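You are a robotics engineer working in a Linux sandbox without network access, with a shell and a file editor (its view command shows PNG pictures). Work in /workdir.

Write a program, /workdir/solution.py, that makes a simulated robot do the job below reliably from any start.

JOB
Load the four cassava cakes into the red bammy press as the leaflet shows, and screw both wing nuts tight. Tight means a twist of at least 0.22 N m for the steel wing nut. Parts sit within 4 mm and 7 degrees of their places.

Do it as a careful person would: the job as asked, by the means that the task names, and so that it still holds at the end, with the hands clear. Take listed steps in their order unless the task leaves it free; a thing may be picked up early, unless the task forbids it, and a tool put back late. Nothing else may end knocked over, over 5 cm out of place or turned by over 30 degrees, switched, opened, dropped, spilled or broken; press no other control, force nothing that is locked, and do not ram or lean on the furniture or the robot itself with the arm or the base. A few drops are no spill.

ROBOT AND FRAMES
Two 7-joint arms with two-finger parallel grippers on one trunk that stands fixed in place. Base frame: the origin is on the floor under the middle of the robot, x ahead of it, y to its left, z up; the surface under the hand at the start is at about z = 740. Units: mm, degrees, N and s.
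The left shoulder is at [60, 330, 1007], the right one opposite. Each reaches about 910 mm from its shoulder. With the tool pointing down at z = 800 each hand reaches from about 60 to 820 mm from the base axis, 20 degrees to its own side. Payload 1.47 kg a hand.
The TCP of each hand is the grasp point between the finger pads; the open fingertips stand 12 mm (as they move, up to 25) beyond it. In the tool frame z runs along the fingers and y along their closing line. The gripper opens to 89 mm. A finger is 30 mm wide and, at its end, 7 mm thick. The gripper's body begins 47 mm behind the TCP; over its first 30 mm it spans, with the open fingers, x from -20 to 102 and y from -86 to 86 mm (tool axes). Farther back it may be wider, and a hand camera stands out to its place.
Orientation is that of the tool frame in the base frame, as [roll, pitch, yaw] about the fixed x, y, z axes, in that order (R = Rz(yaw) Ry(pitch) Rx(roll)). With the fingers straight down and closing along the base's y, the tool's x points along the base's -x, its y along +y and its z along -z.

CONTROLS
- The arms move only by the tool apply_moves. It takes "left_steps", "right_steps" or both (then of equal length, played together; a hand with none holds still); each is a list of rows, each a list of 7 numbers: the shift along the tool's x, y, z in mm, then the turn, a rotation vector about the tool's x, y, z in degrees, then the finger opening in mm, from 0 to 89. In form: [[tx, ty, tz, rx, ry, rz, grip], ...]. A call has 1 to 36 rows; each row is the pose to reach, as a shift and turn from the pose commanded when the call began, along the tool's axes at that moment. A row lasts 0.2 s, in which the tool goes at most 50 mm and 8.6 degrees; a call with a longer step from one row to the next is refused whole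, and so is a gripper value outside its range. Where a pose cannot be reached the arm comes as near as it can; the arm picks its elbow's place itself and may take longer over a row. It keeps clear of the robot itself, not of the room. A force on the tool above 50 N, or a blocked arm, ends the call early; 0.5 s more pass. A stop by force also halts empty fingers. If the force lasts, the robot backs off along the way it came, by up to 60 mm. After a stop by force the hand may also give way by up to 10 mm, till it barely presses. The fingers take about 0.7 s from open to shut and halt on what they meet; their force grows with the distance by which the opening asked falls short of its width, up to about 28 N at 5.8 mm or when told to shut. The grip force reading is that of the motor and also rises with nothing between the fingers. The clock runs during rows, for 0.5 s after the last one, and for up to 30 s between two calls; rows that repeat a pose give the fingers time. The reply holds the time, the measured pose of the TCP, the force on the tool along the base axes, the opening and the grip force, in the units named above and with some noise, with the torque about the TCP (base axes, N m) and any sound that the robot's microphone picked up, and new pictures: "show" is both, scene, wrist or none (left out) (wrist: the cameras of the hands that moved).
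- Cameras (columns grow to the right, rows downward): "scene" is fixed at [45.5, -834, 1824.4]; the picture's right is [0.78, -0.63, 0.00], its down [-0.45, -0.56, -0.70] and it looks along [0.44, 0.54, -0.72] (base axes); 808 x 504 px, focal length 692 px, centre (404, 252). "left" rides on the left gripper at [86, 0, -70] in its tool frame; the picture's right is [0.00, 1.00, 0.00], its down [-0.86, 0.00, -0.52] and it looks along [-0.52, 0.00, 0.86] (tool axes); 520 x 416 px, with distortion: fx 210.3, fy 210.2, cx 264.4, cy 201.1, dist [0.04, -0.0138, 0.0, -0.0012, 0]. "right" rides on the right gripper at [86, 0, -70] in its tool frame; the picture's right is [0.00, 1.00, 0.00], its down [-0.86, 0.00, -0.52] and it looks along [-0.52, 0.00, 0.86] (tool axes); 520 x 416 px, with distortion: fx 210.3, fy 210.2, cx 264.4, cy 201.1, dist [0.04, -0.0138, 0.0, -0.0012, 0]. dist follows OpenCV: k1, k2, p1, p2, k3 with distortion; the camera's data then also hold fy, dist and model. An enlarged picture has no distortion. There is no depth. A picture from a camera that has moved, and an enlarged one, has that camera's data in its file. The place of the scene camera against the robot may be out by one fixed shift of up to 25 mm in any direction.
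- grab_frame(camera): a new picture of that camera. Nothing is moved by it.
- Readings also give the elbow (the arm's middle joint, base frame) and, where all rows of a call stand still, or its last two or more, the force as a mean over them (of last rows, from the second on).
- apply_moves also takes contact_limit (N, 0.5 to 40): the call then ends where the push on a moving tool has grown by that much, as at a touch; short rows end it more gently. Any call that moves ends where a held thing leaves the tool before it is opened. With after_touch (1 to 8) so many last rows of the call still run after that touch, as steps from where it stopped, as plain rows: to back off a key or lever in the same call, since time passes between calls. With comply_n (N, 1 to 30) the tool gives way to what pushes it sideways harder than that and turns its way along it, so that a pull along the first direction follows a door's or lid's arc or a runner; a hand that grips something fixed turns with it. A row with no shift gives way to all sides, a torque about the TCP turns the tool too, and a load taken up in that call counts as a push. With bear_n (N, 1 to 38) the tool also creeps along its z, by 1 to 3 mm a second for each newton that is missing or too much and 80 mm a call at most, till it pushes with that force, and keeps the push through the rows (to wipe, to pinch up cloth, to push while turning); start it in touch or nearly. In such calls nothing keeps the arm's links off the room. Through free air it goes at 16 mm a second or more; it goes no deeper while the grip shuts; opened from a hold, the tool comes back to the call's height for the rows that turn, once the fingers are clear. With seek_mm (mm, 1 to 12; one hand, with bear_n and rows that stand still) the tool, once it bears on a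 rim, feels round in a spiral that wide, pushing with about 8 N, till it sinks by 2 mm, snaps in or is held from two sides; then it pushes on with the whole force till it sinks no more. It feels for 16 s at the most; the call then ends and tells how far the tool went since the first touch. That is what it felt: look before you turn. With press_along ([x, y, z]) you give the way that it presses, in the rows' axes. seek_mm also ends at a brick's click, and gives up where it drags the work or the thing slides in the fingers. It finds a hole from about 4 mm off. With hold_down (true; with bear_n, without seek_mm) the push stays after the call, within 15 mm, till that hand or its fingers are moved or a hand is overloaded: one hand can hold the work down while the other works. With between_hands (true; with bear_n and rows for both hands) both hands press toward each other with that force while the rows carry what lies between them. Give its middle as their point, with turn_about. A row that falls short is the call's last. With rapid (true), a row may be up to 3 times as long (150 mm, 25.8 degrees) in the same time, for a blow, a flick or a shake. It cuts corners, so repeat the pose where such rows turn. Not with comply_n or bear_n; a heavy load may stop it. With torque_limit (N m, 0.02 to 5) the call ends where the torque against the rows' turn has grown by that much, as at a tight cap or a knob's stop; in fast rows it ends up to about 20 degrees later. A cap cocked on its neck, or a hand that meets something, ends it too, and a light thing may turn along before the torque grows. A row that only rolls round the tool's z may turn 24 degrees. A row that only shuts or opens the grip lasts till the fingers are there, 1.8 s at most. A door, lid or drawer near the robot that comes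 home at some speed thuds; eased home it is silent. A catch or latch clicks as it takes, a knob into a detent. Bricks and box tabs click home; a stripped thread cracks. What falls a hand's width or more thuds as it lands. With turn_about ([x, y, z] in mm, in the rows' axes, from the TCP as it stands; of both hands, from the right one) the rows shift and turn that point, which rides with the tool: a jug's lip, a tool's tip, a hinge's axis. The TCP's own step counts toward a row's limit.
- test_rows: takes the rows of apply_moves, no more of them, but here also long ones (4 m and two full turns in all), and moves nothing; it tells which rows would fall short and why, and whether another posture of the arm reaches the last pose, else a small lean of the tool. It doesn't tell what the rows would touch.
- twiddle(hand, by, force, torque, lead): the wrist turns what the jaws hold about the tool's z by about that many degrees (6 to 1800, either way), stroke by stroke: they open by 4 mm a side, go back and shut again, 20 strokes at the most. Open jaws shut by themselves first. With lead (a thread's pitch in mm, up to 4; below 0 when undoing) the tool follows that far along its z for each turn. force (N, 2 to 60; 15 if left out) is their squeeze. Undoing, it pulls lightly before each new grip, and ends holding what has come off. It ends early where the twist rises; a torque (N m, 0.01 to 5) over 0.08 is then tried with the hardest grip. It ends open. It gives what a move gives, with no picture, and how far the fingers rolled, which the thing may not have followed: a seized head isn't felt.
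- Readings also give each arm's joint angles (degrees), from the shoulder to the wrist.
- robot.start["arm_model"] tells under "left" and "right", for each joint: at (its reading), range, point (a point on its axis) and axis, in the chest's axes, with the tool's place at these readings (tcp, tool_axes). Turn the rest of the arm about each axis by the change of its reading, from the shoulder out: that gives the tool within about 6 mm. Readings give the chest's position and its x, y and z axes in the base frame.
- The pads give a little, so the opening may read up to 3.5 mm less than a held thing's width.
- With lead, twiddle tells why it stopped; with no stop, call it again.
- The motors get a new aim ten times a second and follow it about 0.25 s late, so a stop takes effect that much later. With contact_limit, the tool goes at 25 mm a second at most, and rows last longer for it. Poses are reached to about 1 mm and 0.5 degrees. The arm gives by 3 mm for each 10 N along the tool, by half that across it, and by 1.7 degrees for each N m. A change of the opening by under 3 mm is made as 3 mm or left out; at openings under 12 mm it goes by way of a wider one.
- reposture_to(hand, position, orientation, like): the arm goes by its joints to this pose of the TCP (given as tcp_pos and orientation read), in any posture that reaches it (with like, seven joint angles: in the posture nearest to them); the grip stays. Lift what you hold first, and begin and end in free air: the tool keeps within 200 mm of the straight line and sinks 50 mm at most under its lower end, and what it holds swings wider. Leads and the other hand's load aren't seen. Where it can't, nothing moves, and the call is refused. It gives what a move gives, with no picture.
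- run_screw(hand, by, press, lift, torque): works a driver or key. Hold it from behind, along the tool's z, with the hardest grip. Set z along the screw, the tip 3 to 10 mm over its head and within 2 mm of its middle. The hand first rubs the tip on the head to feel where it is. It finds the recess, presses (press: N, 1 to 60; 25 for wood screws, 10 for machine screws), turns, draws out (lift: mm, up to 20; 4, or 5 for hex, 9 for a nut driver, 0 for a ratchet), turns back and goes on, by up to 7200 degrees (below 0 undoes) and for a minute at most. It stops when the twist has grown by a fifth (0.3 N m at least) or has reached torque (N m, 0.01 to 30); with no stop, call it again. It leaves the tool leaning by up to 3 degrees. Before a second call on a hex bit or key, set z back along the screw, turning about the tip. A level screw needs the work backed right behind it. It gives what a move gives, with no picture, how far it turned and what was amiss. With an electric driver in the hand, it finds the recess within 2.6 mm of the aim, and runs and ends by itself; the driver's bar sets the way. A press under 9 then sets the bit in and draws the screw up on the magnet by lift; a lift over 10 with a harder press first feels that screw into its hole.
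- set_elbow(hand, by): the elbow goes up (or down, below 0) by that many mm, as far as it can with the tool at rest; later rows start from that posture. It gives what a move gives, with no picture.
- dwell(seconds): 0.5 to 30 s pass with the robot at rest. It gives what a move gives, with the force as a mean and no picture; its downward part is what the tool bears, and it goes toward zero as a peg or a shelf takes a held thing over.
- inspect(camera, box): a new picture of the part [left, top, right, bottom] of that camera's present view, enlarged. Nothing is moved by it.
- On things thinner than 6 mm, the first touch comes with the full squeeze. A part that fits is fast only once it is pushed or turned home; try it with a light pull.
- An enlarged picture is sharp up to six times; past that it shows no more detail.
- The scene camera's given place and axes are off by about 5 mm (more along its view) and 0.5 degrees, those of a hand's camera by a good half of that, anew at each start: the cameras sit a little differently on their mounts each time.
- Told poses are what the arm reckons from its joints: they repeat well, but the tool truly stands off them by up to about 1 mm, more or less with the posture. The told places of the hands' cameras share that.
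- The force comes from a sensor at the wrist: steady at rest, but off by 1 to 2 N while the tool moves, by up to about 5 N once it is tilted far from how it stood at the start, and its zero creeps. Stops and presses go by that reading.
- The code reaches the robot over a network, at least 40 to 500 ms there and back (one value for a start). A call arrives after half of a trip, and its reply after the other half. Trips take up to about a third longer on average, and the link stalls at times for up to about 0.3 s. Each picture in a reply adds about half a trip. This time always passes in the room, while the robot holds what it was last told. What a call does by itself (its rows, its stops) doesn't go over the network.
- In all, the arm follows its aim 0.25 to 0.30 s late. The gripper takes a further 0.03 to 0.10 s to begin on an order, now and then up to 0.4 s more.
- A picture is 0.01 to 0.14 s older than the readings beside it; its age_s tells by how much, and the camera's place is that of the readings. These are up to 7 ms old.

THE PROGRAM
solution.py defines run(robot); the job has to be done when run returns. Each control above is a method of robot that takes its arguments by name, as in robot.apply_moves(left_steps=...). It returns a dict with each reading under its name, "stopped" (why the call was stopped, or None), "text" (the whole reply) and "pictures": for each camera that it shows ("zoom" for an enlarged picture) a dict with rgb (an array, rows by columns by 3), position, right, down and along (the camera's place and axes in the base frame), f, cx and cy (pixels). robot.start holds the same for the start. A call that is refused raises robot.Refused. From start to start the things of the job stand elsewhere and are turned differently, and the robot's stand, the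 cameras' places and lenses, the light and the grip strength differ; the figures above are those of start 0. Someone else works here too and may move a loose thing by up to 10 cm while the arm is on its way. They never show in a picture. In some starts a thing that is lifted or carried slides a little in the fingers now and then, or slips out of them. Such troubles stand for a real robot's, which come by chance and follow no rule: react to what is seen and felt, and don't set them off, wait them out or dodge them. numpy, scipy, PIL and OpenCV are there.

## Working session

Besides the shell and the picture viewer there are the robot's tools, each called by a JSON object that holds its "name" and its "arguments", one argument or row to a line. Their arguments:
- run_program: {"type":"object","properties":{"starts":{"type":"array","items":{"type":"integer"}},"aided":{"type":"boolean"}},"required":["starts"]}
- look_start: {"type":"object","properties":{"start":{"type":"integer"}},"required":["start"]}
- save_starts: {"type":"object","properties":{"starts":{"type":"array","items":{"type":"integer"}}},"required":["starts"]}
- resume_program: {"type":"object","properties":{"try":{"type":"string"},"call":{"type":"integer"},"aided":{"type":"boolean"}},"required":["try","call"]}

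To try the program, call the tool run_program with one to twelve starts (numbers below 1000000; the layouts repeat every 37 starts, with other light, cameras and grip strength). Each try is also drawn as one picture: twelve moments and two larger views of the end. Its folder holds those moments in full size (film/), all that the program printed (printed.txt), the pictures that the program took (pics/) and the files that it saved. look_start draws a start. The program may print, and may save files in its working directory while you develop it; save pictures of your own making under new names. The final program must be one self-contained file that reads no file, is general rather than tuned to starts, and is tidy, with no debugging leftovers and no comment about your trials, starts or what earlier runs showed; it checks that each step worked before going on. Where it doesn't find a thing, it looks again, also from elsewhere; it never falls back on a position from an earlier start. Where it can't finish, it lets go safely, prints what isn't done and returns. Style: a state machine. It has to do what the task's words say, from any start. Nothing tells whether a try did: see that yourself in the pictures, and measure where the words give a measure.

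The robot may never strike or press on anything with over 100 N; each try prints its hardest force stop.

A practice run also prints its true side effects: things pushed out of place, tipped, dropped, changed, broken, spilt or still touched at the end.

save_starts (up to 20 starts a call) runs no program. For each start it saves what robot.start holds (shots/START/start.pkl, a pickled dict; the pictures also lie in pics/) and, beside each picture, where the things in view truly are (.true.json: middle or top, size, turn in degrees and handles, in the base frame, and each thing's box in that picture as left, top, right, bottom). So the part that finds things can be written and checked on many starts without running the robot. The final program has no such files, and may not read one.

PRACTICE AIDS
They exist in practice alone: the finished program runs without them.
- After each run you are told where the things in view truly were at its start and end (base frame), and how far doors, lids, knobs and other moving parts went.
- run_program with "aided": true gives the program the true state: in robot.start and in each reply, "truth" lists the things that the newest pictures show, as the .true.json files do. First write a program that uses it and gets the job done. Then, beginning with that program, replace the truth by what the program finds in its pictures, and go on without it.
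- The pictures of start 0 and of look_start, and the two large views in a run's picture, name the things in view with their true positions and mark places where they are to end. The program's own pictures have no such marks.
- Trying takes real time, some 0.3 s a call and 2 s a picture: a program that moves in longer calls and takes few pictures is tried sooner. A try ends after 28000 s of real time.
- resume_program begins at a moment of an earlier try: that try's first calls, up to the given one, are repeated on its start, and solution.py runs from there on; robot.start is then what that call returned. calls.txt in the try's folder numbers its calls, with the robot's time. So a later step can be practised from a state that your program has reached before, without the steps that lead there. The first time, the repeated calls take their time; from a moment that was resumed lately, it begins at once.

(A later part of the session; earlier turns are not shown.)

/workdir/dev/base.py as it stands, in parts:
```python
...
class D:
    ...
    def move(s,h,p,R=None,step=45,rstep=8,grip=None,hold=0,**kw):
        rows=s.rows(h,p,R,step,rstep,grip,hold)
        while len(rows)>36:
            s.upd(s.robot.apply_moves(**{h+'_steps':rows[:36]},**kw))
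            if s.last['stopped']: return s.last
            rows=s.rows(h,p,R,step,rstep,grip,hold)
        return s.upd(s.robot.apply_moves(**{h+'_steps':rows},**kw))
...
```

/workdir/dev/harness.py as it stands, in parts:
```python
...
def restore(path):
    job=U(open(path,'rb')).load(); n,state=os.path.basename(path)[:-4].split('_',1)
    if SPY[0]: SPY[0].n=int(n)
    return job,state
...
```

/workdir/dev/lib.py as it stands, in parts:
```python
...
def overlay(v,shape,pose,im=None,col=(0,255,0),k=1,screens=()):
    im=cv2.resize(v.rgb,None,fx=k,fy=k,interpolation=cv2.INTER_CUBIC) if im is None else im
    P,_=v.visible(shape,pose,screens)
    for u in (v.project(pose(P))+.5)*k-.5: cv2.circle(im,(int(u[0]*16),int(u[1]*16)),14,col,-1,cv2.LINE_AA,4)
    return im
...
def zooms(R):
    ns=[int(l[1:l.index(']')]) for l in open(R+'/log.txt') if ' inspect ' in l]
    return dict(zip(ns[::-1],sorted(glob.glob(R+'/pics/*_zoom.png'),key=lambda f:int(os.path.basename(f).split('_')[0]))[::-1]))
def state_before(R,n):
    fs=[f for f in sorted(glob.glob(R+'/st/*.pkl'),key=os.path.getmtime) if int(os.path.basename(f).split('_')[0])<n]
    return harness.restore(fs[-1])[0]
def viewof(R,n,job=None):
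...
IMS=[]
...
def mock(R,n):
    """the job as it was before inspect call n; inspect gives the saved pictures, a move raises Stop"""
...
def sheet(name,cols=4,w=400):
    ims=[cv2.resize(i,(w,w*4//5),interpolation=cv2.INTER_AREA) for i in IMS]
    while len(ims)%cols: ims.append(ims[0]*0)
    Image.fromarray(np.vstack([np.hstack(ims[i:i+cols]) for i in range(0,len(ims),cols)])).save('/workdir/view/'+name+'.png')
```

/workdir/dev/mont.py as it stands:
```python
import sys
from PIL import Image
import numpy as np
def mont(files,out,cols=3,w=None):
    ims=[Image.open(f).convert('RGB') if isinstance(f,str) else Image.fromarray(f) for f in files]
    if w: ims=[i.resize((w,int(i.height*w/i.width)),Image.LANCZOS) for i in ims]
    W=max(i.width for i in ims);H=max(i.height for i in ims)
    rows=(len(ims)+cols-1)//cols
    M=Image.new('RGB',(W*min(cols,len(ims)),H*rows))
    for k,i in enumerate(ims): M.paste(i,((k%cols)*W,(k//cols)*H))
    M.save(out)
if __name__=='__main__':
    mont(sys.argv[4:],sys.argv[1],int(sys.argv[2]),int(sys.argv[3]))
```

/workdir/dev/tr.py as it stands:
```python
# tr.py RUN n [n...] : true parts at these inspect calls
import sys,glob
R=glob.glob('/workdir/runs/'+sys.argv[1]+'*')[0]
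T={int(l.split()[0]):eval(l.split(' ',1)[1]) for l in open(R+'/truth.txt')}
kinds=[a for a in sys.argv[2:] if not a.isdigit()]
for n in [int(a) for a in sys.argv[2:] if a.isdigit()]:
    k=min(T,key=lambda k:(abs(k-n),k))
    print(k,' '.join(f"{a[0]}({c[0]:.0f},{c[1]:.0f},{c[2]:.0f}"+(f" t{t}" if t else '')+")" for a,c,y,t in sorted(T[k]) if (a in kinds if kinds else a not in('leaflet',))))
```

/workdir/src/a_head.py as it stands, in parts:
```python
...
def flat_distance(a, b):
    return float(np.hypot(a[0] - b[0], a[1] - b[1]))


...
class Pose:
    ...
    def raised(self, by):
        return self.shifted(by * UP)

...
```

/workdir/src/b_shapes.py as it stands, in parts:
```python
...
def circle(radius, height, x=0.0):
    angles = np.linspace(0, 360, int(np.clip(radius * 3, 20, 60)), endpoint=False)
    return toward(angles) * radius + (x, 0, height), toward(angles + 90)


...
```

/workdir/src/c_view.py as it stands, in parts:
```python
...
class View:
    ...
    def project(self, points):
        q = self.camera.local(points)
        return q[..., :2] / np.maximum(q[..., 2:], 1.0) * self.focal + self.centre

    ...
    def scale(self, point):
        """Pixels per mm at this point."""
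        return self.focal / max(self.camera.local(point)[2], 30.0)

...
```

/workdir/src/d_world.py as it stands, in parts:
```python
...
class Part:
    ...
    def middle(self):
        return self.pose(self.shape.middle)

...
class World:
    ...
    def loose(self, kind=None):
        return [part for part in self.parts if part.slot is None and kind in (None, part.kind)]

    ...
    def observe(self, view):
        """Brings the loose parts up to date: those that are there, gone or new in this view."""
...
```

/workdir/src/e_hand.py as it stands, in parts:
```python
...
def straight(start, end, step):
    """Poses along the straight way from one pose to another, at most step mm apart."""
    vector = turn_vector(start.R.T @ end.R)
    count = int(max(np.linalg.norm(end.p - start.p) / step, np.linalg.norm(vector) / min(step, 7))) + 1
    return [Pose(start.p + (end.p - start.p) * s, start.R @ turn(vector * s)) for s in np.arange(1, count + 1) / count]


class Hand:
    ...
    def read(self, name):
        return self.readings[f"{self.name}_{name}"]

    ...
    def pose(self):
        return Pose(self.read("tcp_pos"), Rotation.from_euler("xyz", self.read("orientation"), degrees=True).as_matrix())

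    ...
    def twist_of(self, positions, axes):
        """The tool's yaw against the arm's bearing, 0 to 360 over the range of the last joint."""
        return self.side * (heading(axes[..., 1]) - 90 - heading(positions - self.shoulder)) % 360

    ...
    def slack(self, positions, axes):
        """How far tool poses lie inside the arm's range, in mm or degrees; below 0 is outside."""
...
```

{"name": "run_program", "arguments": {
  "starts": [38,40,45,46,50,51,56,54],
  "aided": true
}}

```text
start 38: the program ran to its end; ended at 164 s after 77 calls; force stops 0; side effects: none; picture: runs/021_start38/film.png
truly, at the start (base frame, mm): press ring middle [460.0, 217.0, 758.0], turned 165.0 degrees; cassava cake middle [596.0, -437.0, 755.0], turned -111.0 degrees; wooden plunger middle [801.0, 111.0, 760.0], turned 154.0 degrees; press ring middle [640.0, 84.0, 758.0], turned -92.0 degrees; cassava cake middle [568.0, -512.0, 755.0], turned -111.0 degrees; wooden plunger middle [546.0, 30.0, 760.0], turned -106.0 degrees; press ring middle [724.0, 225.0, 758.0], turned -168.0 degrees; cassava cake middle [671.0, -466.0, 755.0], turned -111.0 degrees; wooden plunger middle [746.0, -169.0, 760.0], turned -75.0 degrees; press ring middle [538.0, 150.0, 758.0], turned 148.0 degrees; cassava cake middle [643.0, -540.0, 755.0], turned -111.0 degrees; wooden plunger middle [786.0, -303.0, 760.0], turned -119.0 degrees; press bar middle [487.0, -240.0, 749.0], turned 83.0 degrees; steel wing nut middle [750.0, 64.0, 749.0], turned -83.0 degrees; steel wing nut middle [725.0, -348.0, 751.0], turned -85.0 degrees
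truly, at the end (base frame, mm): press ring middle [460.0, 217.0, 758.0], turned 165.0 degrees; cassava cake middle [596.0, -437.0, 755.0], turned -111.0 degrees; wooden plunger middle [801.0, 111.0, 760.0], turned 154.0 degrees; press ring middle [640.0, 84.0, 758.0], turned -92.0 degrees; cassava cake middle [568.0, -512.0, 755.0], turned -111.0 degrees; wooden plunger middle [546.0, 30.0, 760.0], turned -106.0 degrees; press ring middle [724.0, 225.0, 758.0], turned -168.0 degrees; cassava cake middle [671.0, -466.0, 755.0], turned -111.0 degrees; wooden plunger middle [746.0, -169.0, 760.0], turned -75.0 degrees; press ring middle [538.0, 150.0, 758.0], turned 148.0 degrees; cassava cake middle [643.0, -540.0, 755.0], turned -111.0 degrees; wooden plunger middle [786.0, -303.0, 760.0], turned -119.0 degrees; press bar middle [487.0, -240.0, 749.0], turned 83.0 degrees; steel wing nut middle [664.0, 12.0, 859.0], turned -80.0 degrees; steel wing nut middle [664.0, -294.0, 858.0], turned -81.0 degrees; leaflet middle [949.0, -127.0, 873.0], turned -87.0 degrees
left []
real 159 130 calls 77

start 40: the program ran to its end; ended at 181 s after 80 calls; force stops 0; side effects: none; picture: runs/021_start40/film.png
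truly, at the start (base frame, mm): press ring middle [480.0, 267.0, 758.0], turned 132.0 degrees; cassava cake middle [550.0, -336.0, 755.0], turned -84.0 degrees; wooden plunger middle [676.0, 87.0, 760.0], turned -75.0 degrees; press ring middle [563.0, 172.0, 758.0], turned -3.0 degrees; cassava cake middle [558.0, -416.0, 755.0], turned -84.0 degrees; wooden plunger middle [723.0, -27.0, 760.0], turned -61.0 degrees; press ring middle [605.0, 254.0, 758.0], turned 123.0 degrees; cassava cake middle [630.0, -328.0, 755.0], turned -84.0 degrees; wooden plunger middle [675.0, -95.0, 760.0], turned -78.0 degrees; press ring middle [764.0, 204.0, 758.0], turned -33.0 degrees; cassava cake middle [638.0, -408.0, 755.0], turned -84.0 degrees; wooden plunger middle [679.0, -198.0, 760.0], turned -78.0 degrees; press bar middle [473.0, 5.0, 749.0], turned -72.0 degrees; steel wing nut middle [826.0, 305.0, 749.0], turned -84.0 degrees; steel wing nut middle [737.0, -274.0, 751.0], turned -75.0 degrees
truly, at the end (base frame, mm): press ring middle [480.0, 267.0, 758.0], turned 132.0 degrees; cassava cake middle [550.0, -336.0, 755.0], turned -84.0 degrees; wooden plunger middle [676.0, 87.0, 760.0], turned -75.0 degrees; press ring middle [563.0, 172.0, 758.0], turned -3.0 degrees; cassava cake middle [558.0, -416.0, 755.0], turned -84.0 degrees; wooden plunger middle [723.0, -27.0, 760.0], turned -61.0 degrees; press ring middle [605.0, 254.0, 758.0], turned 123.0 degrees; cassava cake middle [630.0, -328.0, 755.0], turned -84.0 degrees; wooden plunger middle [675.0, -95.0, 760.0], turned -78.0 degrees; press ring middle [764.0, 204.0, 758.0], turned -33.0 degrees; cassava cake middle [638.0, -408.0, 755.0], turned -84.0 degrees; wooden plunger middle [679.0, -198.0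, 760.0], turned -78.0 degrees; press bar middle [473.0, 5.0, 749.0], turned -72.0 degrees; steel wing nut middle [593.0, 82.0, 859.0], turned -31.0 degrees; steel wing nut middle [593.0, -224.0, 858.0], turned -60.0 degrees; leaflet middle [892.0, -71.0, 873.0], turned -90.0 degrees
left []
real 178 137 calls 80

start 45: the program ran to its end; ended at 226 s after 81 calls; force stops 0; side effects: none; picture: runs/021_start45/film.png
truly, at the start (base frame, mm): press ring middle [582.0, -53.0, 758.0], turned 59.0 degrees; cassava cake middle [649.0, -390.0, 755.0], turned -104.0 degrees; wooden plunger middle [813.0, 178.0, 760.0], turned -4.0 degrees; press ring middle [562.0, 116.0, 758.0], turned -162.0 degrees; cassava cake middle [629.0, -468.0, 755.0], turned -104.0 degrees; wooden plunger middle [800.0, -70.0, 760.0], turned -86.0 degrees; press ring middle [582.0, 266.0, 758.0], turned -15.0 degrees; cassava cake middle [726.0, -410.0, 755.0], turned -104.0 degrees; wooden plunger middle [464.0, -270.0, 760.0], turned -17.0 degrees; press ring middle [676.0, 127.0, 758.0], turned -124.0 degrees; cassava cake middle [707.0, -487.0, 755.0], turned -104.0 degrees; wooden plunger middle [734.0, -255.0, 760.0], turned -78.0 degrees; press bar middle [486.0, -99.0, 749.0], turned -53.0 degrees; steel wing nut middle [778.0, 58.0, 749.0], turned -128.0 degrees; steel wing nut middle [786.0, -329.0, 751.0], turned -89.0 degrees
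truly, at the end (base frame, mm): press ring middle [582.0, -53.0, 758.0], turned 59.0 degrees; cassava cake middle [649.0, -390.0, 755.0], turned -104.0 degrees; wooden plunger middle [813.0, 178.0, 760.0], turned -4.0 degrees; press ring middle [562.0, 116.0, 758.0], turned -162.0 degrees; cassava cake middle [629.0, -468.0, 755.0], turned -104.0 degrees; wooden plunger middle [800.0, -70.0, 760.0], turned -86.0 degrees; press ring middle [582.0, 266.0, 758.0], turned -15.0 degrees; cassava cake middle [726.0, -410.0, 755.0], turned -104.0 degrees; wooden plunger middle [464.0, -270.0, 760.0], turned -17.0 degrees; press ring middle [676.0, 127.0, 758.0], turned -124.0 degrees; cassava cake middle [707.0, -487.0, 755.0], turned -104.0 degrees; wooden plunger middle [734.0, -255.0, 760.0], turned -78.0 degrees; press bar middle [486.0, -99.0, 749.0], turned -53.0 degrees; steel wing nut middle [664.0, -294.0, 858.0], turned 130.0 degrees; steel wing nut middle [664.0, 12.0, 859.0], turned -59.0 degrees; blue enamel tray middle [678.0, -439.0, 746.0], turned -104.0 degrees
left []
real 244 164 calls 81

start 46: the program ran to its end; ended at 293 s after 122 calls; force stops 1, the hardest at 60 N; side effects: none; picture: runs/021_start46/film.png
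truly, at the start (base frame, mm): press ring middle [556.0, 304.0, 758.0], turned 85.0 degrees; cassava cake middle [576.0, -426.0, 755.0], turned -66.0 degrees; wooden plunger middle [508.0, 120.0, 760.0], turned -107.0 degrees; press ring middle [608.0, 234.0, 758.0], turned 50.0 degrees; cassava cake middle [609.0, -499.0, 755.0], turned -66.0 degrees; wooden plunger middle [726.0, -59.0, 760.0], turned -106.0 degrees; press ring middle [668.0, 298.0, 758.0], turned 38.0 degrees; cassava cake middle [649.0, -393.0, 755.0], turned -66.0 degrees; wooden plunger middle [520.0, -227.0, 760.0], turned 120.0 degrees; press ring middle [704.0, 78.0, 758.0], turned -157.0 degrees; cassava cake middle [682.0, -466.0, 755.0], turned -66.0 degrees; wooden plunger middle [704.0, -230.0, 760.0], turned -95.0 degrees; press bar middle [441.0, -100.0, 749.0], turned 74.0 degrees; steel wing nut middle [683.0, 210.0, 749.0], turned -55.0 degrees; steel wing nut middle [749.0, -318.0, 749.0], turned 107.0 degrees
truly, at the end (base frame, mm): press ring middle [556.0, 304.0, 758.0], turned 85.0 degrees; cassava cake middle [576.0, -426.0, 755.0], turned -66.0 degrees; wooden plunger middle [508.0, 120.0, 760.0], turned -107.0 degrees; press ring middle [608.0, 234.0, 758.0], turned 50.0 degrees; cassava cake middle [609.0, -499.0, 755.0], turned -66.0 degrees; wooden plunger middle [726.0, -59.0, 760.0], turned -106.0 degrees; press ring middle [668.0, 298.0, 758.0], turned 38.0 degrees; cassava cake middle [649.0, -393.0, 755.0], turned -66.0 degrees; wooden plunger middle [520.0, -227.0, 760.0], turned 120.0 degrees; press ring middle [704.0, 78.0, 758.0], turned -157.0 degrees; cassava cake middle [682.0, -466.0, 755.0], turned -66.0 degrees; wooden plunger middle [704.0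, -230.0, 760.0], turned -95.0 degrees; press bar middle [441.0, -100.0, 749.0], turned 74.0 degrees; steel wing nut middle [628.0, 47.0, 859.0], turned -31.0 degrees; steel wing nut middle [628.0, -259.0, 858.0], turned 170.0 degrees; blue enamel tray middle [629.0, -446.0, 746.0], turned -66.0 degrees
Step 'fetch' did not work out: stopped in row 20 (left hand): the force on the tool passed its limit at 60 N (the readings are from after the stop); the commanded pose is now the measured one
Step 'fetch' did not work out: the fingers missed the nut
left []
real 311 219 calls 122

start 50: the program ran to its end; ended at 466 s after 173 calls; force stops 0; side effects: none; picture: runs/021_start50/film.png
truly, at the start (base frame, mm): press ring middle [553.0, 128.0, 758.0], turned 90.0 degrees; cassava cake middle [695.0, -472.0, 755.0], turned -73.0 degrees; wooden plunger middle [764.0, 28.0, 760.0], turned 131.0 degrees; press ring middle [707.0, 274.0, 758.0], turned 65.0 degrees; cassava cake middle [718.0, -549.0, 755.0], turned -73.0 degrees; wooden plunger middle [748.0, 179.0, 760.0], turned 32.0 degrees; press ring middle [611.0, 208.0, 758.0], turned 18.0 degrees; cassava cake middle [771.0, -449.0, 755.0], turned -73.0 degrees; wooden plunger middle [781.0, -100.0, 760.0], turned -74.0 degrees; press ring middle [677.0, 69.0, 758.0], turned 77.0 degrees; cassava cake middle [795.0, -525.0, 755.0], turned -73.0 degrees; wooden plunger middle [743.0, -236.0, 760.0], turned -112.0 degrees; press bar middle [532.0, -153.0, 749.0], turned -89.0 degrees; steel wing nut middle [854.0, 146.0, 749.0], turned 38.0 degrees; steel wing nut middle [779.0, -326.0, 751.0], turned -90.0 degrees
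truly, at the end (base frame, mm): press ring middle [553.0, 128.0, 758.0], turned 90.0 degrees; cassava cake middle [695.0, -472.0, 755.0], turned -73.0 degrees; wooden plunger middle [764.0, 28.0, 760.0], turned 131.0 degrees; press ring middle [707.0, 274.0, 758.0], turned 65.0 degrees; cassava cake middle [718.0, -549.0, 755.0], turned -73.0 degrees; wooden plunger middle [748.0, 179.0, 760.0], turned 32.0 degrees; press ring middle [611.0, 208.0, 758.0], turned 18.0 degrees; cassava cake middle [771.0, -449.0, 755.0], turned -73.0 degrees; wooden plunger middle [781.0, -100.0, 760.0], turned -74.0 degrees; press ring middle [677.0, 69.0, 758.0], turned 77.0 degrees; cassava cake middle [795.0, -525.0, 755.0], turned -73.0 degrees; wooden plunger middle [743.0, -236.0, 760.0], turned -112.0 degrees; press bar middle [532.0, -153.0, 749.0], turned -89.0 degrees; steel wing nut middle [664.0, -294.0, 858.0], turned -30.0 degrees; steel wing nut middle [664.0, 12.0, 859.0], turned -60.0 degrees; blue enamel tray middle [745.0, -499.0, 746.0], turned -73.0 degrees
Step 'fetch' did not work out: the fingers missed the nut
Step 'fetch' did not work out: the fingers missed the nut
Step 'fetch' did not work out: the fingers missed the nut
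left []
real 446 331 calls 173

start 51: the program ran to its end; ended at 608 s after 270 calls; force stops 0; side effects: none; picture: runs/021_start51/film.png
truly, at the start (base frame, mm): press ring middle [713.0, 216.0, 758.0], turned -165.0 degrees; cassava cake middle [570.0, -549.0, 755.0], turned -73.0 degrees; wooden plunger middle [536.0, 49.0, 760.0], turned 29.0 degrees; press ring middle [402.0, 27.0, 758.0], turned 123.0 degrees; cassava cake middle [593.0, -625.0, 755.0], turned -73.0 degrees; wooden plunger middle [667.0, -91.0, 760.0], turned -104.0 degrees; press ring middle [554.0, 149.0, 758.0], turned -126.0 degrees; cassava cake middle [647.0, -526.0, 755.0], turned -73.0 degrees; wooden plunger middle [700.0, -243.0, 760.0], turned -60.0 degrees; press ring middle [702.0, 23.0, 758.0], turned -84.0 degrees; cassava cake middle [670.0, -602.0, 755.0], turned -73.0 degrees; wooden plunger middle [676.0, -334.0, 760.0], turned -121.0 degrees; press bar middle [439.0, -228.0, 749.0], turned 65.0 degrees; steel wing nut middle [768.0, 100.0, 749.0], turned 128.0 degrees; steel wing nut middle [495.0, -471.0, 749.0], turned -128.0 degrees
truly, at the end (base frame, mm): press ring middle [713.0, 216.0, 758.0], turned -165.0 degrees; cassava cake middle [570.0, -549.0, 755.0], turned -73.0 degrees; wooden plunger middle [536.0, 49.0, 760.0], turned 29.0 degrees; press ring middle [402.0, 27.0, 758.0], turned 123.0 degrees; cassava cake middle [593.0, -625.0, 755.0], turned -73.0 degrees; wooden plunger middle [667.0, -91.0, 760.0], turned -104.0 degrees; press ring middle [554.0, 149.0, 758.0], turned -126.0 degrees; cassava cake middle [647.0, -526.0, 755.0], turned -73.0 degrees; wooden plunger middle [700.0, -243.0, 760.0], turned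 -60.0 degrees; press ring middle [702.0, 23.0, 758.0], turned -84.0 degrees; cassava cake middle [670.0, -602.0, 755.0], turned -73.0 degrees; wooden plunger middle [676.0, -334.0, 760.0], turned -121.0 degrees; press bar middle [439.0, -228.0, 749.0], turned 65.0 degrees; steel wing nut middle [584.0, 269.0, 751.0], turned 28.0 degrees; steel wing nut middle [593.0, -59.0, 859.0], turned -170.0 degrees; blue enamel tray middle [620.0, -576.0, 746.0], turned -73.0 degrees
Step 'fetch' did not work out: the fingers missed the nut
Step 'fetch' did not work out: the fingers missed the nut
Step 'fetch' did not work out: the fingers missed the nut
Step 'fetch' did not work out: the fingers missed the nut
Step 'fetch' did not work out: the fingers missed the nut
Step 'fetch' did not work out: the fingers missed the nut
Step 'fetch' did not work out: the fingers missed the nut
Step 'fetch' did not work out: the fingers missed the nut
Step 'fetch' did not work out: the fingers missed the nut
Step 'fetch' did not work out: the fingers missed the nut
Step 'fetch' did not work out: the fingers missed the nut
Step 'fetch' did not work out: the fingers missed the nut
Step 'fetch' did not work out: the fingers missed the nut
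Step 'fetch' did not work out: the fingers missed the nut
Step 'carry' did not work out: stopped in row 13 (left hand): the held thing left the tool; the commanded pose is now the measured one
left ['nut']
real 541 453 calls 270

start 56: the program ran to its end; ended at 212 s after 94 calls; force stops 0; side effects: none; picture: runs/021_start56/film.png
truly, at the start (base frame, mm): press ring middle [469.0, 89.0, 758.0], turned 125.0 degrees; cassava cake middle [604.0, -401.0, 755.0], turned -58.0 degrees; wooden plunger middle [726.0, 69.0, 760.0], turned -142.0 degrees; press ring middle [432.0, 170.0, 758.0], turned 104.0 degrees; cassava cake middle [647.0, -468.0, 755.0], turned -58.0 degrees; wooden plunger middle [727.0, -47.0, 760.0], turned -113.0 degrees; press ring middle [664.0, 232.0, 758.0], turned 172.0 degrees; cassava cake middle [672.0, -358.0, 755.0], turned -58.0 degrees; wooden plunger middle [756.0, -126.0, 760.0], turned -85.0 degrees; press ring middle [602.0, 121.0, 758.0], turned -101.0 degrees; cassava cake middle [715.0, -426.0, 755.0], turned -58.0 degrees; wooden plunger middle [435.0, -325.0, 760.0], turned -106.0 degrees; press bar middle [528.0, -106.0, 749.0], turned -90.0 degrees; steel wing nut middle [762.0, 174.0, 749.0], turned -82.0 degrees; steel wing nut middle [723.0, -251.0, 749.0], turned 140.0 degrees
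truly, at the end (base frame, mm): press ring middle [469.0, 89.0, 758.0], turned 125.0 degrees; cassava cake middle [604.0, -401.0, 755.0], turned -58.0 degrees; wooden plunger middle [726.0, 69.0, 760.0], turned -142.0 degrees; press ring middle [432.0, 170.0, 758.0], turned 104.0 degrees; cassava cake middle [647.0, -468.0, 755.0], turned -58.0 degrees; wooden plunger middle [727.0, -47.0, 760.0], turned -113.0 degrees; press ring middle [664.0, 232.0, 758.0], turned 172.0 degrees; cassava cake middle [672.0, -358.0, 755.0], turned -58.0 degrees; wooden plunger middle [756.0, -126.0, 760.0], turned -85.0 degrees; press ring middle [602.0, 121.0, 758.0], turned -101.0 degrees; cassava cake middle [715.0, -426.0, 755.0], turned -58.0 degrees; wooden plunger middle [435.0, -325.0, 760.0], turned -106.0 degrees; press bar middle [528.0, -106.0, 749.0], turned -90.0 degrees; steel wing nut middle [628.0, 47.0, 859.0], turned -70.0 degrees; steel wing nut middle [628.0, -259.0, 858.0], turned 151.0 degrees; blue enamel tray middle [659.0, -413.0, 746.0], turned -58.0 degrees
Step 'fetch' did not work out: the right arm has no free way
left []
real 229 160 calls 94

start 54: the program ran to its end; ended at 203 s after 99 calls; force stops 0; side effects: none; picture: runs/021_start54/film.png
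truly, at the start (base frame, mm): press ring middle [710.0, 321.0, 758.0], turned 110.0 degrees; cassava cake middle [504.0, -376.0, 755.0], turned -124.0 degrees; wooden plunger middle [569.0, 94.0, 760.0], turned -120.0 degrees; press ring middle [655.0, 186.0, 758.0], turned -64.0 degrees; cassava cake middle [459.0, -442.0, 755.0], turned -124.0 degrees; wooden plunger middle [645.0, 68.0, 760.0], turned 145.0 degrees; press ring middle [748.0, 245.0, 758.0], turned 138.0 degrees; cassava cake middle [570.0, -420.0, 755.0], turned -124.0 degrees; wooden plunger middle [664.0, -202.0, 760.0], turned -102.0 degrees; press ring middle [452.0, 48.0, 758.0], turned 125.0 degrees; cassava cake middle [525.0, -487.0, 755.0], turned -124.0 degrees; wooden plunger middle [702.0, -261.0, 760.0], turned -91.0 degrees; press bar middle [412.0, -185.0, 749.0], turned -116.0 degrees; steel wing nut middle [507.0, 264.0, 749.0], turned -31.0 degrees; steel wing nut middle [685.0, -329.0, 749.0], turned 128.0 degrees
truly, at the end (base frame, mm): press ring middle [710.0, 321.0, 758.0], turned 110.0 degrees; cassava cake middle [504.0, -376.0, 755.0], turned -124.0 degrees; wooden plunger middle [569.0, 94.0, 760.0], turned -120.0 degrees; press ring middle [655.0, 186.0, 758.0], turned -64.0 degrees; cassava cake middle [459.0, -442.0, 755.0], turned -124.0 degrees; wooden plunger middle [645.0, 68.0, 760.0], turned 145.0 degrees; press ring middle [748.0, 245.0, 758.0], turned 138.0 degrees; wooden plunger middle [664.0, -202.0, 760.0], turned -102.0 degrees; press ring middle [452.0, 48.0, 758.0], turned 125.0 degrees; wooden plunger middle [702.0, -261.0, 760.0], turned -91.0 degrees; press bar middle [412.0, -185.0, 749.0], turned -116.0 degrees; steel wing nut middle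 [593.0, 12.0, 859.0], turned -50.0 degrees; steel wing nut middle [593.0, -294.0, 858.0], turned 139.0 degrees; blue enamel tray middle [514.0, -431.0, 746.0], turned -124.0 degrees; leaflet middle [892.0, -141.0, 873.0], turned -90.0 degrees
Step 'fetch' did not work out: the right arm has no free way
left []
real 219 153 calls 99
```

```bash
cd /workdir; dev/sm.sh 021 | cut -c1-260 | grep -v '^untangle'
```

```text
== /workdir/runs/021_start38
34 missing [] 
34 nut r0 c32 [724 -348 751 ] 0 t0 0 
48 nut lN c59 [749 62 749 ] 91 t20 56 held@57:0.9,[-1, -1, 2],13.4 @59 set down: left 1.1; 
62 nut l1 c10 [366 -23 751 ] 0 t0 0 held@70:0.85,[0, -1, 6],0.5
== /workdir/runs/021_start40
37 missing [] 
37 nut r0 c13 [736 -274 751 ] 0 t0 0 
51 nut lN c72 [822 305 748] 92 t20 57 untangle held@61:0.91,[-2, 1, 1],12.5 @63 set down: left 0.2; 
66 nut l1 c4 [653 382 751 ] 0 t0 0
== /workdir/runs/021_start45
35 missing [] 
35 nut r1 c17 [785 -329 751 ] 0 t10 10 tgt@43:0.89,[-0.9, -2.1, -0.4] 
50 nut lN c69 [777 56 749] 90 t20 55 pick@54:[1, 3, 0] held@60:0.87,[-1, 0, 2],14.5 @62 set down: left 0.7; 
65 nut r0 c5 [457 187 751 ] 0 t0 0 untangle held@76:0.85,[-2, 0, 6],0.2
== /workdir/runs/021_start46
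36 missing [] 
36 nut lN c63 [683 210 748] 92 t10 54 @37 TROUBLE stopped in row 20 (left hand): the force on the tool passed its limit at 60 N (the readings are from a; 
39 nut lN c86 [683 210 748] 92 t30 40 held@47:0.81,[0, 1, 2],21.9 @49 set down: left 0.8; 
52 nut l1 c0 [364 76 751 ] 0 t0 0 
67 nut rN c40 [747 -318 748] 88 t0 0 held@76:0.85,[0, 0, 0],89.6 @78 set down: left 0.1; 
81 nut rN c67 [449 -529 748] 89 t10 57 held@89:0.84,[0, 0, 1],22.7 @91 set down: left 0.8; 
94 nut r0 c3 [444 -527 751 ] 0 t0 0 @101 TROUBLE the fingers missed the nut; SEARCH@103 untangle slot@109:nut0,0.0 
109 missing ['cake'] 
109 nut r0 c0 [455 -430 751 ] 0 t0 0
== /workdir/runs/021_start50
35 missing [] 
35 nut r1 c7 [779 -327 751 ] 0 t10 10 tgt@43:0.59,[-0.5, -0.3, -0.4] lowered:@46[0.5, -0.5, 2.6] sought:@47[-1.9, -1.6, -0.1] 
50 nut lN c77 [855 145 749] 93 t45 48 held@58:0.84,[-2, 0, 0],92.0 @60 set down: left 0.8; 
63 nut lN c57 [393 -19 749] 90 t10 58 @68 TROUBLE the fingers missed the nut; 
70 nut lN c104 [261 -33 749 ] 90 t10 10 pick@72:[0, 0, 0]False SEARCH@72 slot@74:nut0,0.0 
74 missing [] 
74 nut lN c135 [292 -186 747] 115 t30 57 pick@76:[0, 0, 0]False SEARCH@76 slot@78:nut0,0.0 
78 missing [] 
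99 missing [] 
99 nut lN c102 [390 -18 748] 92 t10 54 @108 TROUBLE the fingers missed the nut; 
129 missing [] 
129 nut lN c124 [386 -15 748] 92 t30 40 @136 TROUBLE the fingers missed the nut; SEARCH@138 slot@140:nut0,0.0 
140 missing [] 
140 nut lN c158 [382 -11 747 ] 123 t38 57 held@148:0.88,[-2, 0, 2],26.5 @150 set down: left -0.0; 
153 nut r0 c2 [395 -20 751 ] 0 t0 0 untangle pick@157:[0, 0, 0]False 
157 nut r0 c19 [397 -13 751 ] 0 t20 20
== /workdir/runs/021_start51
33 missing [] 
33 nut lN c63 [771 102 749] 88 t20 20 held@41:0.93,[-4, -1, 0],90.5 @43 set down: left 0.0; 
46 nut rN c33 [497 -471 749] 91 t0 1 untangle held@55:0.89,[-1, -1, 2],84.3 @57 set down: left 0.4; 
60 nut lN c67 [591 272 749] 91 t10 59 @67 TROUBLE the fingers missed the nut; SEARCH@69 slot@71:nut0,0.0 slot@71:nut1,0.0 
71 missing [] 
71 nut rN c61 [412 -568 748] 89 t10 57 held@79:0.9,[0, 0, 2],22.7 @81 set down: left 0.8; 
84 nut r0 c4 [414 -569 751 ] 0 t0 0 pick@88:[0, 0, 0]False 
88 nut r1 c14 [409 -576 751 ] 0 t20 20 untangle 
104 nut lN c67 [591 271 749] 91 t10 59 @110 TROUBLE the fingers missed the nut; SEARCH@112 slot@114:nut0,0.0 
114 missing [] 
114 nut lN c107 [590 271 749] 90 t10 58 @120 TROUBLE the fingers missed the nut; SEARCH@122 slot@124:nut0,0.0 
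124 missing [] 
124 nut lN c133 [589 271 748] 92 t30 40 @130 TROUBLE the fingers missed the nut; SEARCH@132 slot@134:nut0,0.0 
134 missing [] 
134 nut lN c143 [590 272 748] 90 t20 42 @139 TROUBLE the fingers missed the nut; SEARCH@141 slot@143:nut0,0.0 
143 missing [] 
143 nut lN c147 [590 273 748] 90 t38 52 @149 TROUBLE the fingers missed the nut; SEARCH@151 slot@153:nut0,0.0 
153 missing [] 
153 nut lN c147 [591 273 749] 91 t10 59 @158 TROUBLE the fingers missed the nut; SEARCH@160 slot@162:nut0,0.0 
162 missing [] 
162 nut lN c182 [591 273 749] 91 t38 53 @167 TROUBLE the fingers missed the nut; SEARCH@169 slot@171:nut0,0.0 
171 missing [] 
171 nut lN c192 [591 272 749] 91 t10 53 @176 TROUBLE the fingers missed the nut; SEARCH@178 slot@180:nut0,0.0 
180 missing [] 
180 nut lN c213 [590 272 749] 91 t30 39 @187 TROUBLE the fingers missed the nut; SEARCH@189 slot@191:nut0,0.0 
191 missing [] 
191 nut lN c63 [589 272 747] 123 t10 43 held@198:0.69,[1, 0, 0],88.9 @200 set down: left -0.2; 
203 nut lN c71 [591 272 748] 89 t10 57 @210 TROUBLE the fingers missed the nut; SEARCH@212 slot@214:nut0,0.0 
214 missing ['cake', 'plunger'] 
214 nut lN c112 [588 272 749] 91 t10 53 @219 TROUBLE the fingers missed the nut; SEARCH@221 slot@223:nut0,0.0 
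223 missing ['cake', 'plunger'] 
223 nut lN c134 [587 273 749] 92 t30 40 @231 TROUBLE the fingers missed the nut; SEARCH@233 slot@235:nut0,0.0 
235 missing ['cake', 'plunger'] 
235 nut lN c150 [587 273 748] 91 t10 59 @241 TROUBLE the fingers missed the nut; SEARCH@243 slot@245:nut0,0.0 
245 missing ['cake', 'plunger'] 
245 nut lN c173 [586 274 749] 91 t30 39 @252 TROUBLE stopped in row 13 (left hand): the held thing left the tool; the commanded pose is now the measured on; SEARCH@254 slot@256:nut0,0.0 
256 missing ['cake', 'plunger'] 
256 nut lN c146 [614 304 748] 115 t30 57 held@265:0.95,[-3, -1, 1],28.0 @267 set down: left -0.1;
== /workdir/runs/021_start54
35 missing [] 
35 nut lN c47 [507 263 749] 93 t10 55 held@45:0.91,[-2, -1, 0],25.5 @47 set down: left -0.4; 
50 nut l1 c4 [510 256 751 ] 0 t0 0 
65 nut rN c55 [685 -330 749] 87 t10 55 untangle held@74:0.86,[0, 0, 1],23.8 @76 set down: left 0.2; 
79 nut r0 c4 [686 -531 751 ] 0 t0 0 @79 TROUBLE the right arm has no free way; 
81 nut r0 c0 [686 -531 751 ] 0 t0 0 pick@83:[0, 0, 0]False 
83 nut r0 c23 [679 -534 751 ] 0 t30 30 tgt@91:0.86,[-2.0, -0.6, -0.3]
== /workdir/runs/021_start56
35 missing [] 
35 nut lN c55 [763 171 749 ] 92 t10 54 pick@37:[-2, 3, 0] held@42:0.85,[0, 0, 0],25.8 @44 set down: left 0.1; 
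47 nut l1 c4 [539 283 751 ] 0 t0 0 pick@50:[0, 0, 0]False 
50 nut l1 c4 [545 288 751 ] 0 t0 0 
64 nut rN c82 [722 -252 748] 89 t10 57 held@72:0.89,[0, 1, 1],22.8 @74 set down: left 0.6; 
77 nut r0 c4 [386 -78 751 ] 0 t0 0 @77 TROUBLE the right arm has no free way; 
79 nut r0 c0 [386 -78 751 ] 0 t0 0
```

```bash
cd /workdir; grep -E '^\[(3[3-9]|40)\]' runs/021_start46/log.txt | grep -v '==' | cut -c1-220; echo; grep -E '^\[(6[3-9])\]' runs/021_start51/log.txt | grep -v '==' | cut -c1-200; python dev/tr.py 021_start51 45 63 71 107 nut;  ls runs/021_start46/film; cat > tmp_a.py <<'E'
exec(open('dev/lib.py').read())
for R,n in (('021_start51',63),('021_start51',71),('021_start51',107),('021_start50',65),('021_start50',105),('021_start46',97)):
    R='runs/'+R; n=min(zooms(R),key=lambda k:abs(k-n)); job=mock(R,n); v=viewof(R,n,job)
    p=job.move.part
    if p not in job.world.parts: job.world.parts.append(p)
    job.world.observe(v); p=min(job.world.loose('nut'),key=lambda q:flat_distance(q.middle,p.middle))
    print(R,n,p.middle,round(p.pose.lean),'roll',np.degrees(np.arcsin(p.pose.R[2,0])).round(), v.fit(p.shape,p.pose,(1,1,1,1,1,1)).quality)
    im=overlay(v,p.shape,p.pose,k=3); c=((v.project(p.middle)+.5)*3).astype(int); r=int(3*32*v.scale(p.middle))
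    IMS.append(np.pad(im,((r*2,r*2),(r*2,r*2),(0,0)))[c[1]+r:c[1]+3*r,c[0]+r*3//4:c[0]+r*13//4])
sheet('a',3,500)
E
python tmp_a.py
```

```text
[33] l apply 16  t69 [620.4, -57.0, 877.9] [180.0, 0.0, -65.4] F [-0.1, 0.0, -0.3] op 89.0 88.8 0.1 q [30, 49, 9, 59, -7, 72, -28] 
[34] l inspect [112, 42, 412, 282]
[35] l apply 7  t72 [613.6, -63.6, 878.0] [179.9, 0.0, -35.4] F [-0.3, -0.2, 0.2] op 89.0 88.8 0.1 q [33, 49, 4, 60, -3, 71, 1] 
[36] l inspect [111, 42, 411, 282]
[36] # calibrated left True [-1.9  -0.5   3.01  0.29 -0.22  0.06] [ 629.01 -106.42  740.  ]
[36] # missing [] b[ 441 -101]0 r[608 234]0 p[726 -59]0 r[704  77]0 p[509 120]0 r[668 297]0 n[683 210]92 r[557 304]0 c[ 650 -394]0 p[ 520 -228]0 p[ 704 -230]0 n[ 747 -318]88 c[ 682 -467]0 c[ 576 -427]0 c[ 609 -500]0
[36] # move nut left None 63 [683.26 210.38 748.94] 92 tilt 10 54
[37] l apply 26  t106 [628.3, 13.3, 864.5] [179.8, 5.6, -143.2] F [-2.1, -0.3, 1.2] op 53.5 54.5 0.3 q [16, 41, 20, 78, -21, 62, -102] stopped in row 20 (left hand): the force on the tool passed its limit at 60 N (the re
[37] # TROUBLE stopped in row 20 (left hand): the force on the tool passed its limit at 60 N (the readings are from after the stop); the commanded pose is now the measured one
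[38] l apply 1  t107 [629.4, 13.7, 864.1] [-180.0, 6.0, -143.9] F [-0.4, 0.0, -0.2] op 66.5 66.0 0.0 q [16, 41, 20, 78, -22, 62, -102] 
[39] l apply 8  t109 [629.1, 13.6, 934.1] [-180.0, 6.0, -143.9] F [0.0, -0.2, -0.4] op 66.5 66.0 0.0 q [17, 38, 22, 72, -20, 71, -104] 
[39] # move nut left None 86 [683.26 210.38 748.94] 92 tilt 30 40
[40] l apply 25  t116 [674.6, 173.0, 856.3] [-179.9, -23.9, 4.6] F [0.0, 0.4, -0.6] op 53.5 53.1 0.0 q [30, 27, -15, 110, -6, 22, 27] 

[63] l apply 15  t155 [593.8, 263.6, 837.5] [-179.8, 10.1, -80.8] F [-0.3, -0.1, 0.2] op 53.5 53.3 0.1 q [0, 24, 11, 107, -18, 54, -59] 
[64] l inspect [123, 75, 403, 299]
[64] # pick shift [-0.4  -0.56  0.  ] [ 1. -0. -0.] gap 12.0
[65] l apply 3  t156 [592.4, 264.1, 809.7] [179.7, 10.1, -81.3] F [-0.2, -0.2, 0.3] op 53.5 53.3 0.1 q [1, 27, 11, 108, -19, 51, -58] 
[66] l apply 11 {'contact_limit': 6} t159 [592.5, 263.5, 767.6] [-179.8, 10.1, -81.2] F [-0.2, -0.1, 0.4] op 53.5 53.3 0.0 q [1, 32, 10, 109, -21, 45, -56] 
[67] l apply 3  t161 [594.0, 262.8, 770.5] [-179.7, 10.0, -81.2] F [0.5, -0.5, 4.1] op 30.5 32.0 3.4 q [1, 31, 10, 109, -21, 45, -56] 
[67] # TROUBLE the fingers missed the nut
[68] l apply 1  t162 [594.2, 262.9, 770.3] [-179.9, 10.1, -81.2] F [-0.3, 0.1, 0.0] op 44.0 43.7 0.1 q [1, 32, 10, 108, -21, 46, -56] 
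[69] l apply 8  t165 [592.6, 264.0, 837.0] [-179.8, 10.0, -81.2] F [0.0, -0.1, 0.1] op 44.0 43.7 0.1 q [0, 24, 11, 107, -18, 53, -59] 
46 n(495,-471,749 t90) n(590,271,748 t90)
64 n(411,-568,748 t90) n(590,271,748 t90)
71 n(411,-568,748 t90) n(590,271,748 t90)
107 n(590,271,748 t90) n(593,-59,859)
00_0s.png
01_13s.png
02_36s.png
03_55s.png
04_106s.png
05_123s.png
06_146s.png
07_163s.png
08_195s.png
09_217s.png
10_265s.png
11_293s.png
runs/021_start51 64 [591.09 271.92 748.85] 92 roll 21.0 0.7808219178082192
runs/021_start51 71 [591.09 271.92 748.85] 92 roll 21.0 0.6689655172413793
runs/021_start51 107 [590.93 271.55 748.92] 91 roll 20.0 0.7602739726027398
runs/021_start50 65 [393.5  -19.6  748.85] 91 roll 20.0 0.8356164383561644
runs/021_start50 103 [389.96 -16.44 748.91] 91 roll 20.0 0.8163265306122449
runs/021_start46 98 [ 443.7  -527.99  751.4 ] 0 roll -0.0 0.6911764705882353
```

View /workdir/view/a.png

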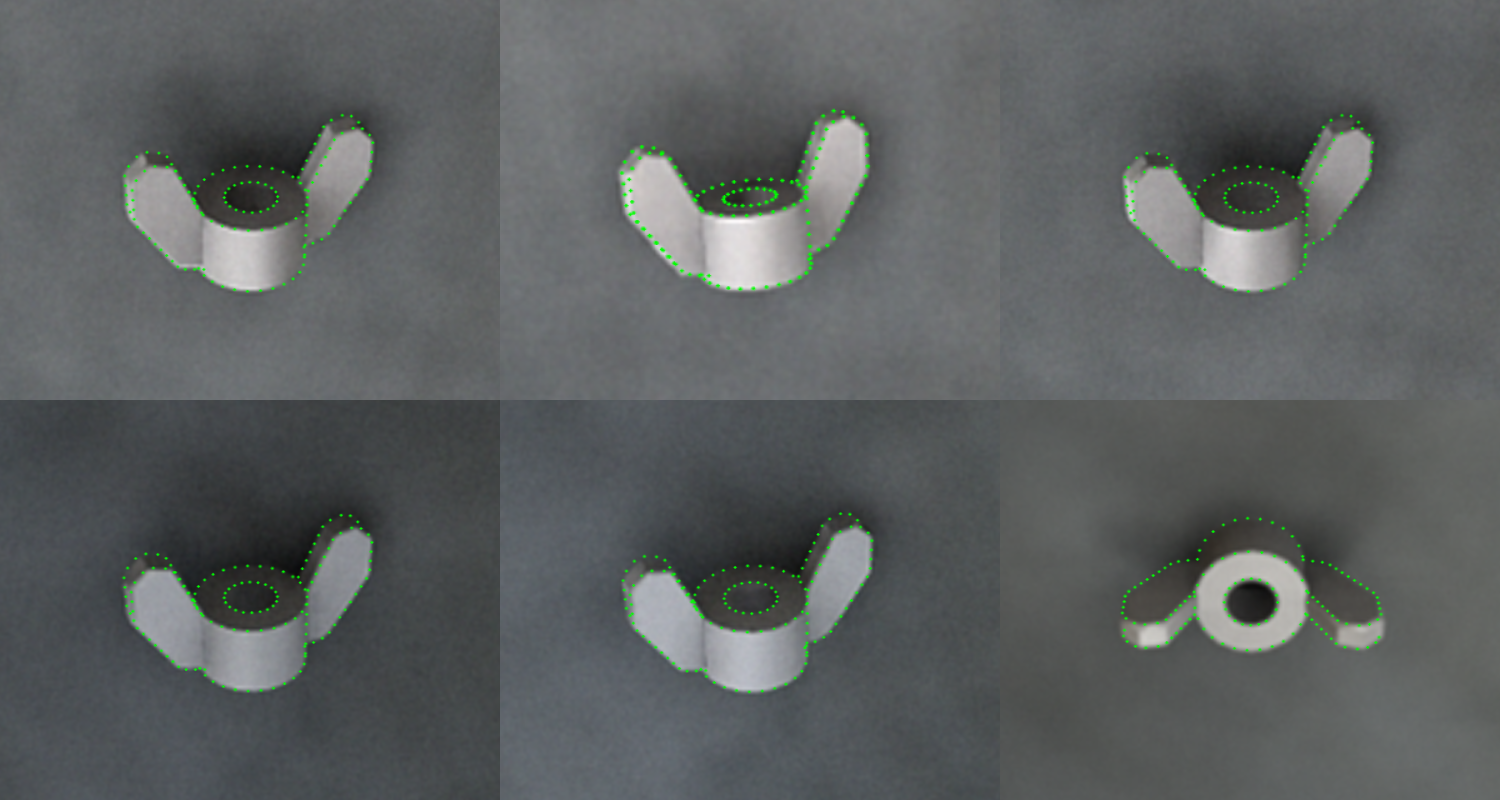

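```bash
cd /workdir; cat > tmp_a.py <<'E'
exec(open('dev/lib.py').read())
R='runs/021_start50'
for n in (63,65,72,74,76):
    n=min(zooms(R),key=lambda k:abs(k-n)); job=state_before(R,n+1); v=viewof(R,n); im=v.rgb.copy()
    for p in job.world.loose('nut'): im=overlay(v,p.shape,p.pose,im)
    for x in (300,350,400):
        for u in v.project(np.array([[x,y,740.] for y in range(-600,500,10)])): cv2.circle(im,(int(u[0]),int(u[1])),2,(255,255,0),-1)
    IMS.append(im); print(n,[(p.middle.round(),round(p.pose.lean)) for p in job.world.loose('nut')])
for R,n in (('runs/021_start54',80),('runs/021_start56',78)):
    job=harness.restore(f'{R}/st/{n-1:03d}_fetch.pkl')[0]; h=job.move.hand; g=job.move.pick.raised(HOVER)
    print(h.pose.p,h.twist,h.slack(h.pose.p,h.pose.R),g.p,h.twist_of(g.p,g.R),h.slack(g.p,g.R),h.read('joint angles'),h.pose.lean)
    print([round(float(h.slack(q.p,q.R))) for q in straight(h.pose,g,20)],[round(float(h.slack(h.pose.p+k*UP,h.pose.R))) for k in range(0,200,20)])
IMS.append(viewof('runs/021_start54',79).rgb)
sheet('a',3,520)
E
python tmp_a.py; ls runs/021_start54/st | sed -n 12,22p | tr '\n' ' '
```

```text
63 [(array([393., -20., 749.]), 90), (array([261., -33., 749.]), 90)]
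65 [(array([393., -20., 749.]), 90), (array([261., -33., 749.]), 90)]
72 []
74 [(array([ 293., -186.,  748.]), 115)]
76 []
[ 672.7 -535.1  829.2] 142.46594732456543 31.797100120264858 [ 686.17 -531.59  838.24] 323.2085942651374 50.91230589336567 [-69.0, 46.6, 53.9, 109.6, 73.3, 8.1, -127.7] 124.69993957379458
[36, 41, 45, 49, 53, 57, 60, 63, 56, 47, 38, 28, 18, 8, -3, -14, -26, -22, -9, 4, 17, 28, 32, 37, 43, 51] [32, 34, 37, 39, 42, 44, 46, 49, 51, 53]
[386.  -91.5 828. ] 125.80881590170358 35.969880753813186 [386.1  -78.81 838.24] 307.36430476134973 65.13653011006923 [-24.3, 6.5, 37.9, 149.5, 83.6, 51.1, -149.1] 123.29908283484686
[39, 41, 39, 29, 19, 9, -1, -11, -21, -29, -19, -9, 2, 12, 22, 32, 42, 52, 62, 72, 81, 83, 86, 85, 75, 65] [36, 40, 43, 47, 51, 55, 58, 62, 65, 68]
062_release.pkl 064_check.pkl 065_choose.pkl 065_fetch.pkl 072_carry.pkl 073_set_down.pkl 076_release.pkl 078_check.pkl 079_choose.pkl 079_fetch.pkl 079_recover.pkl 
```

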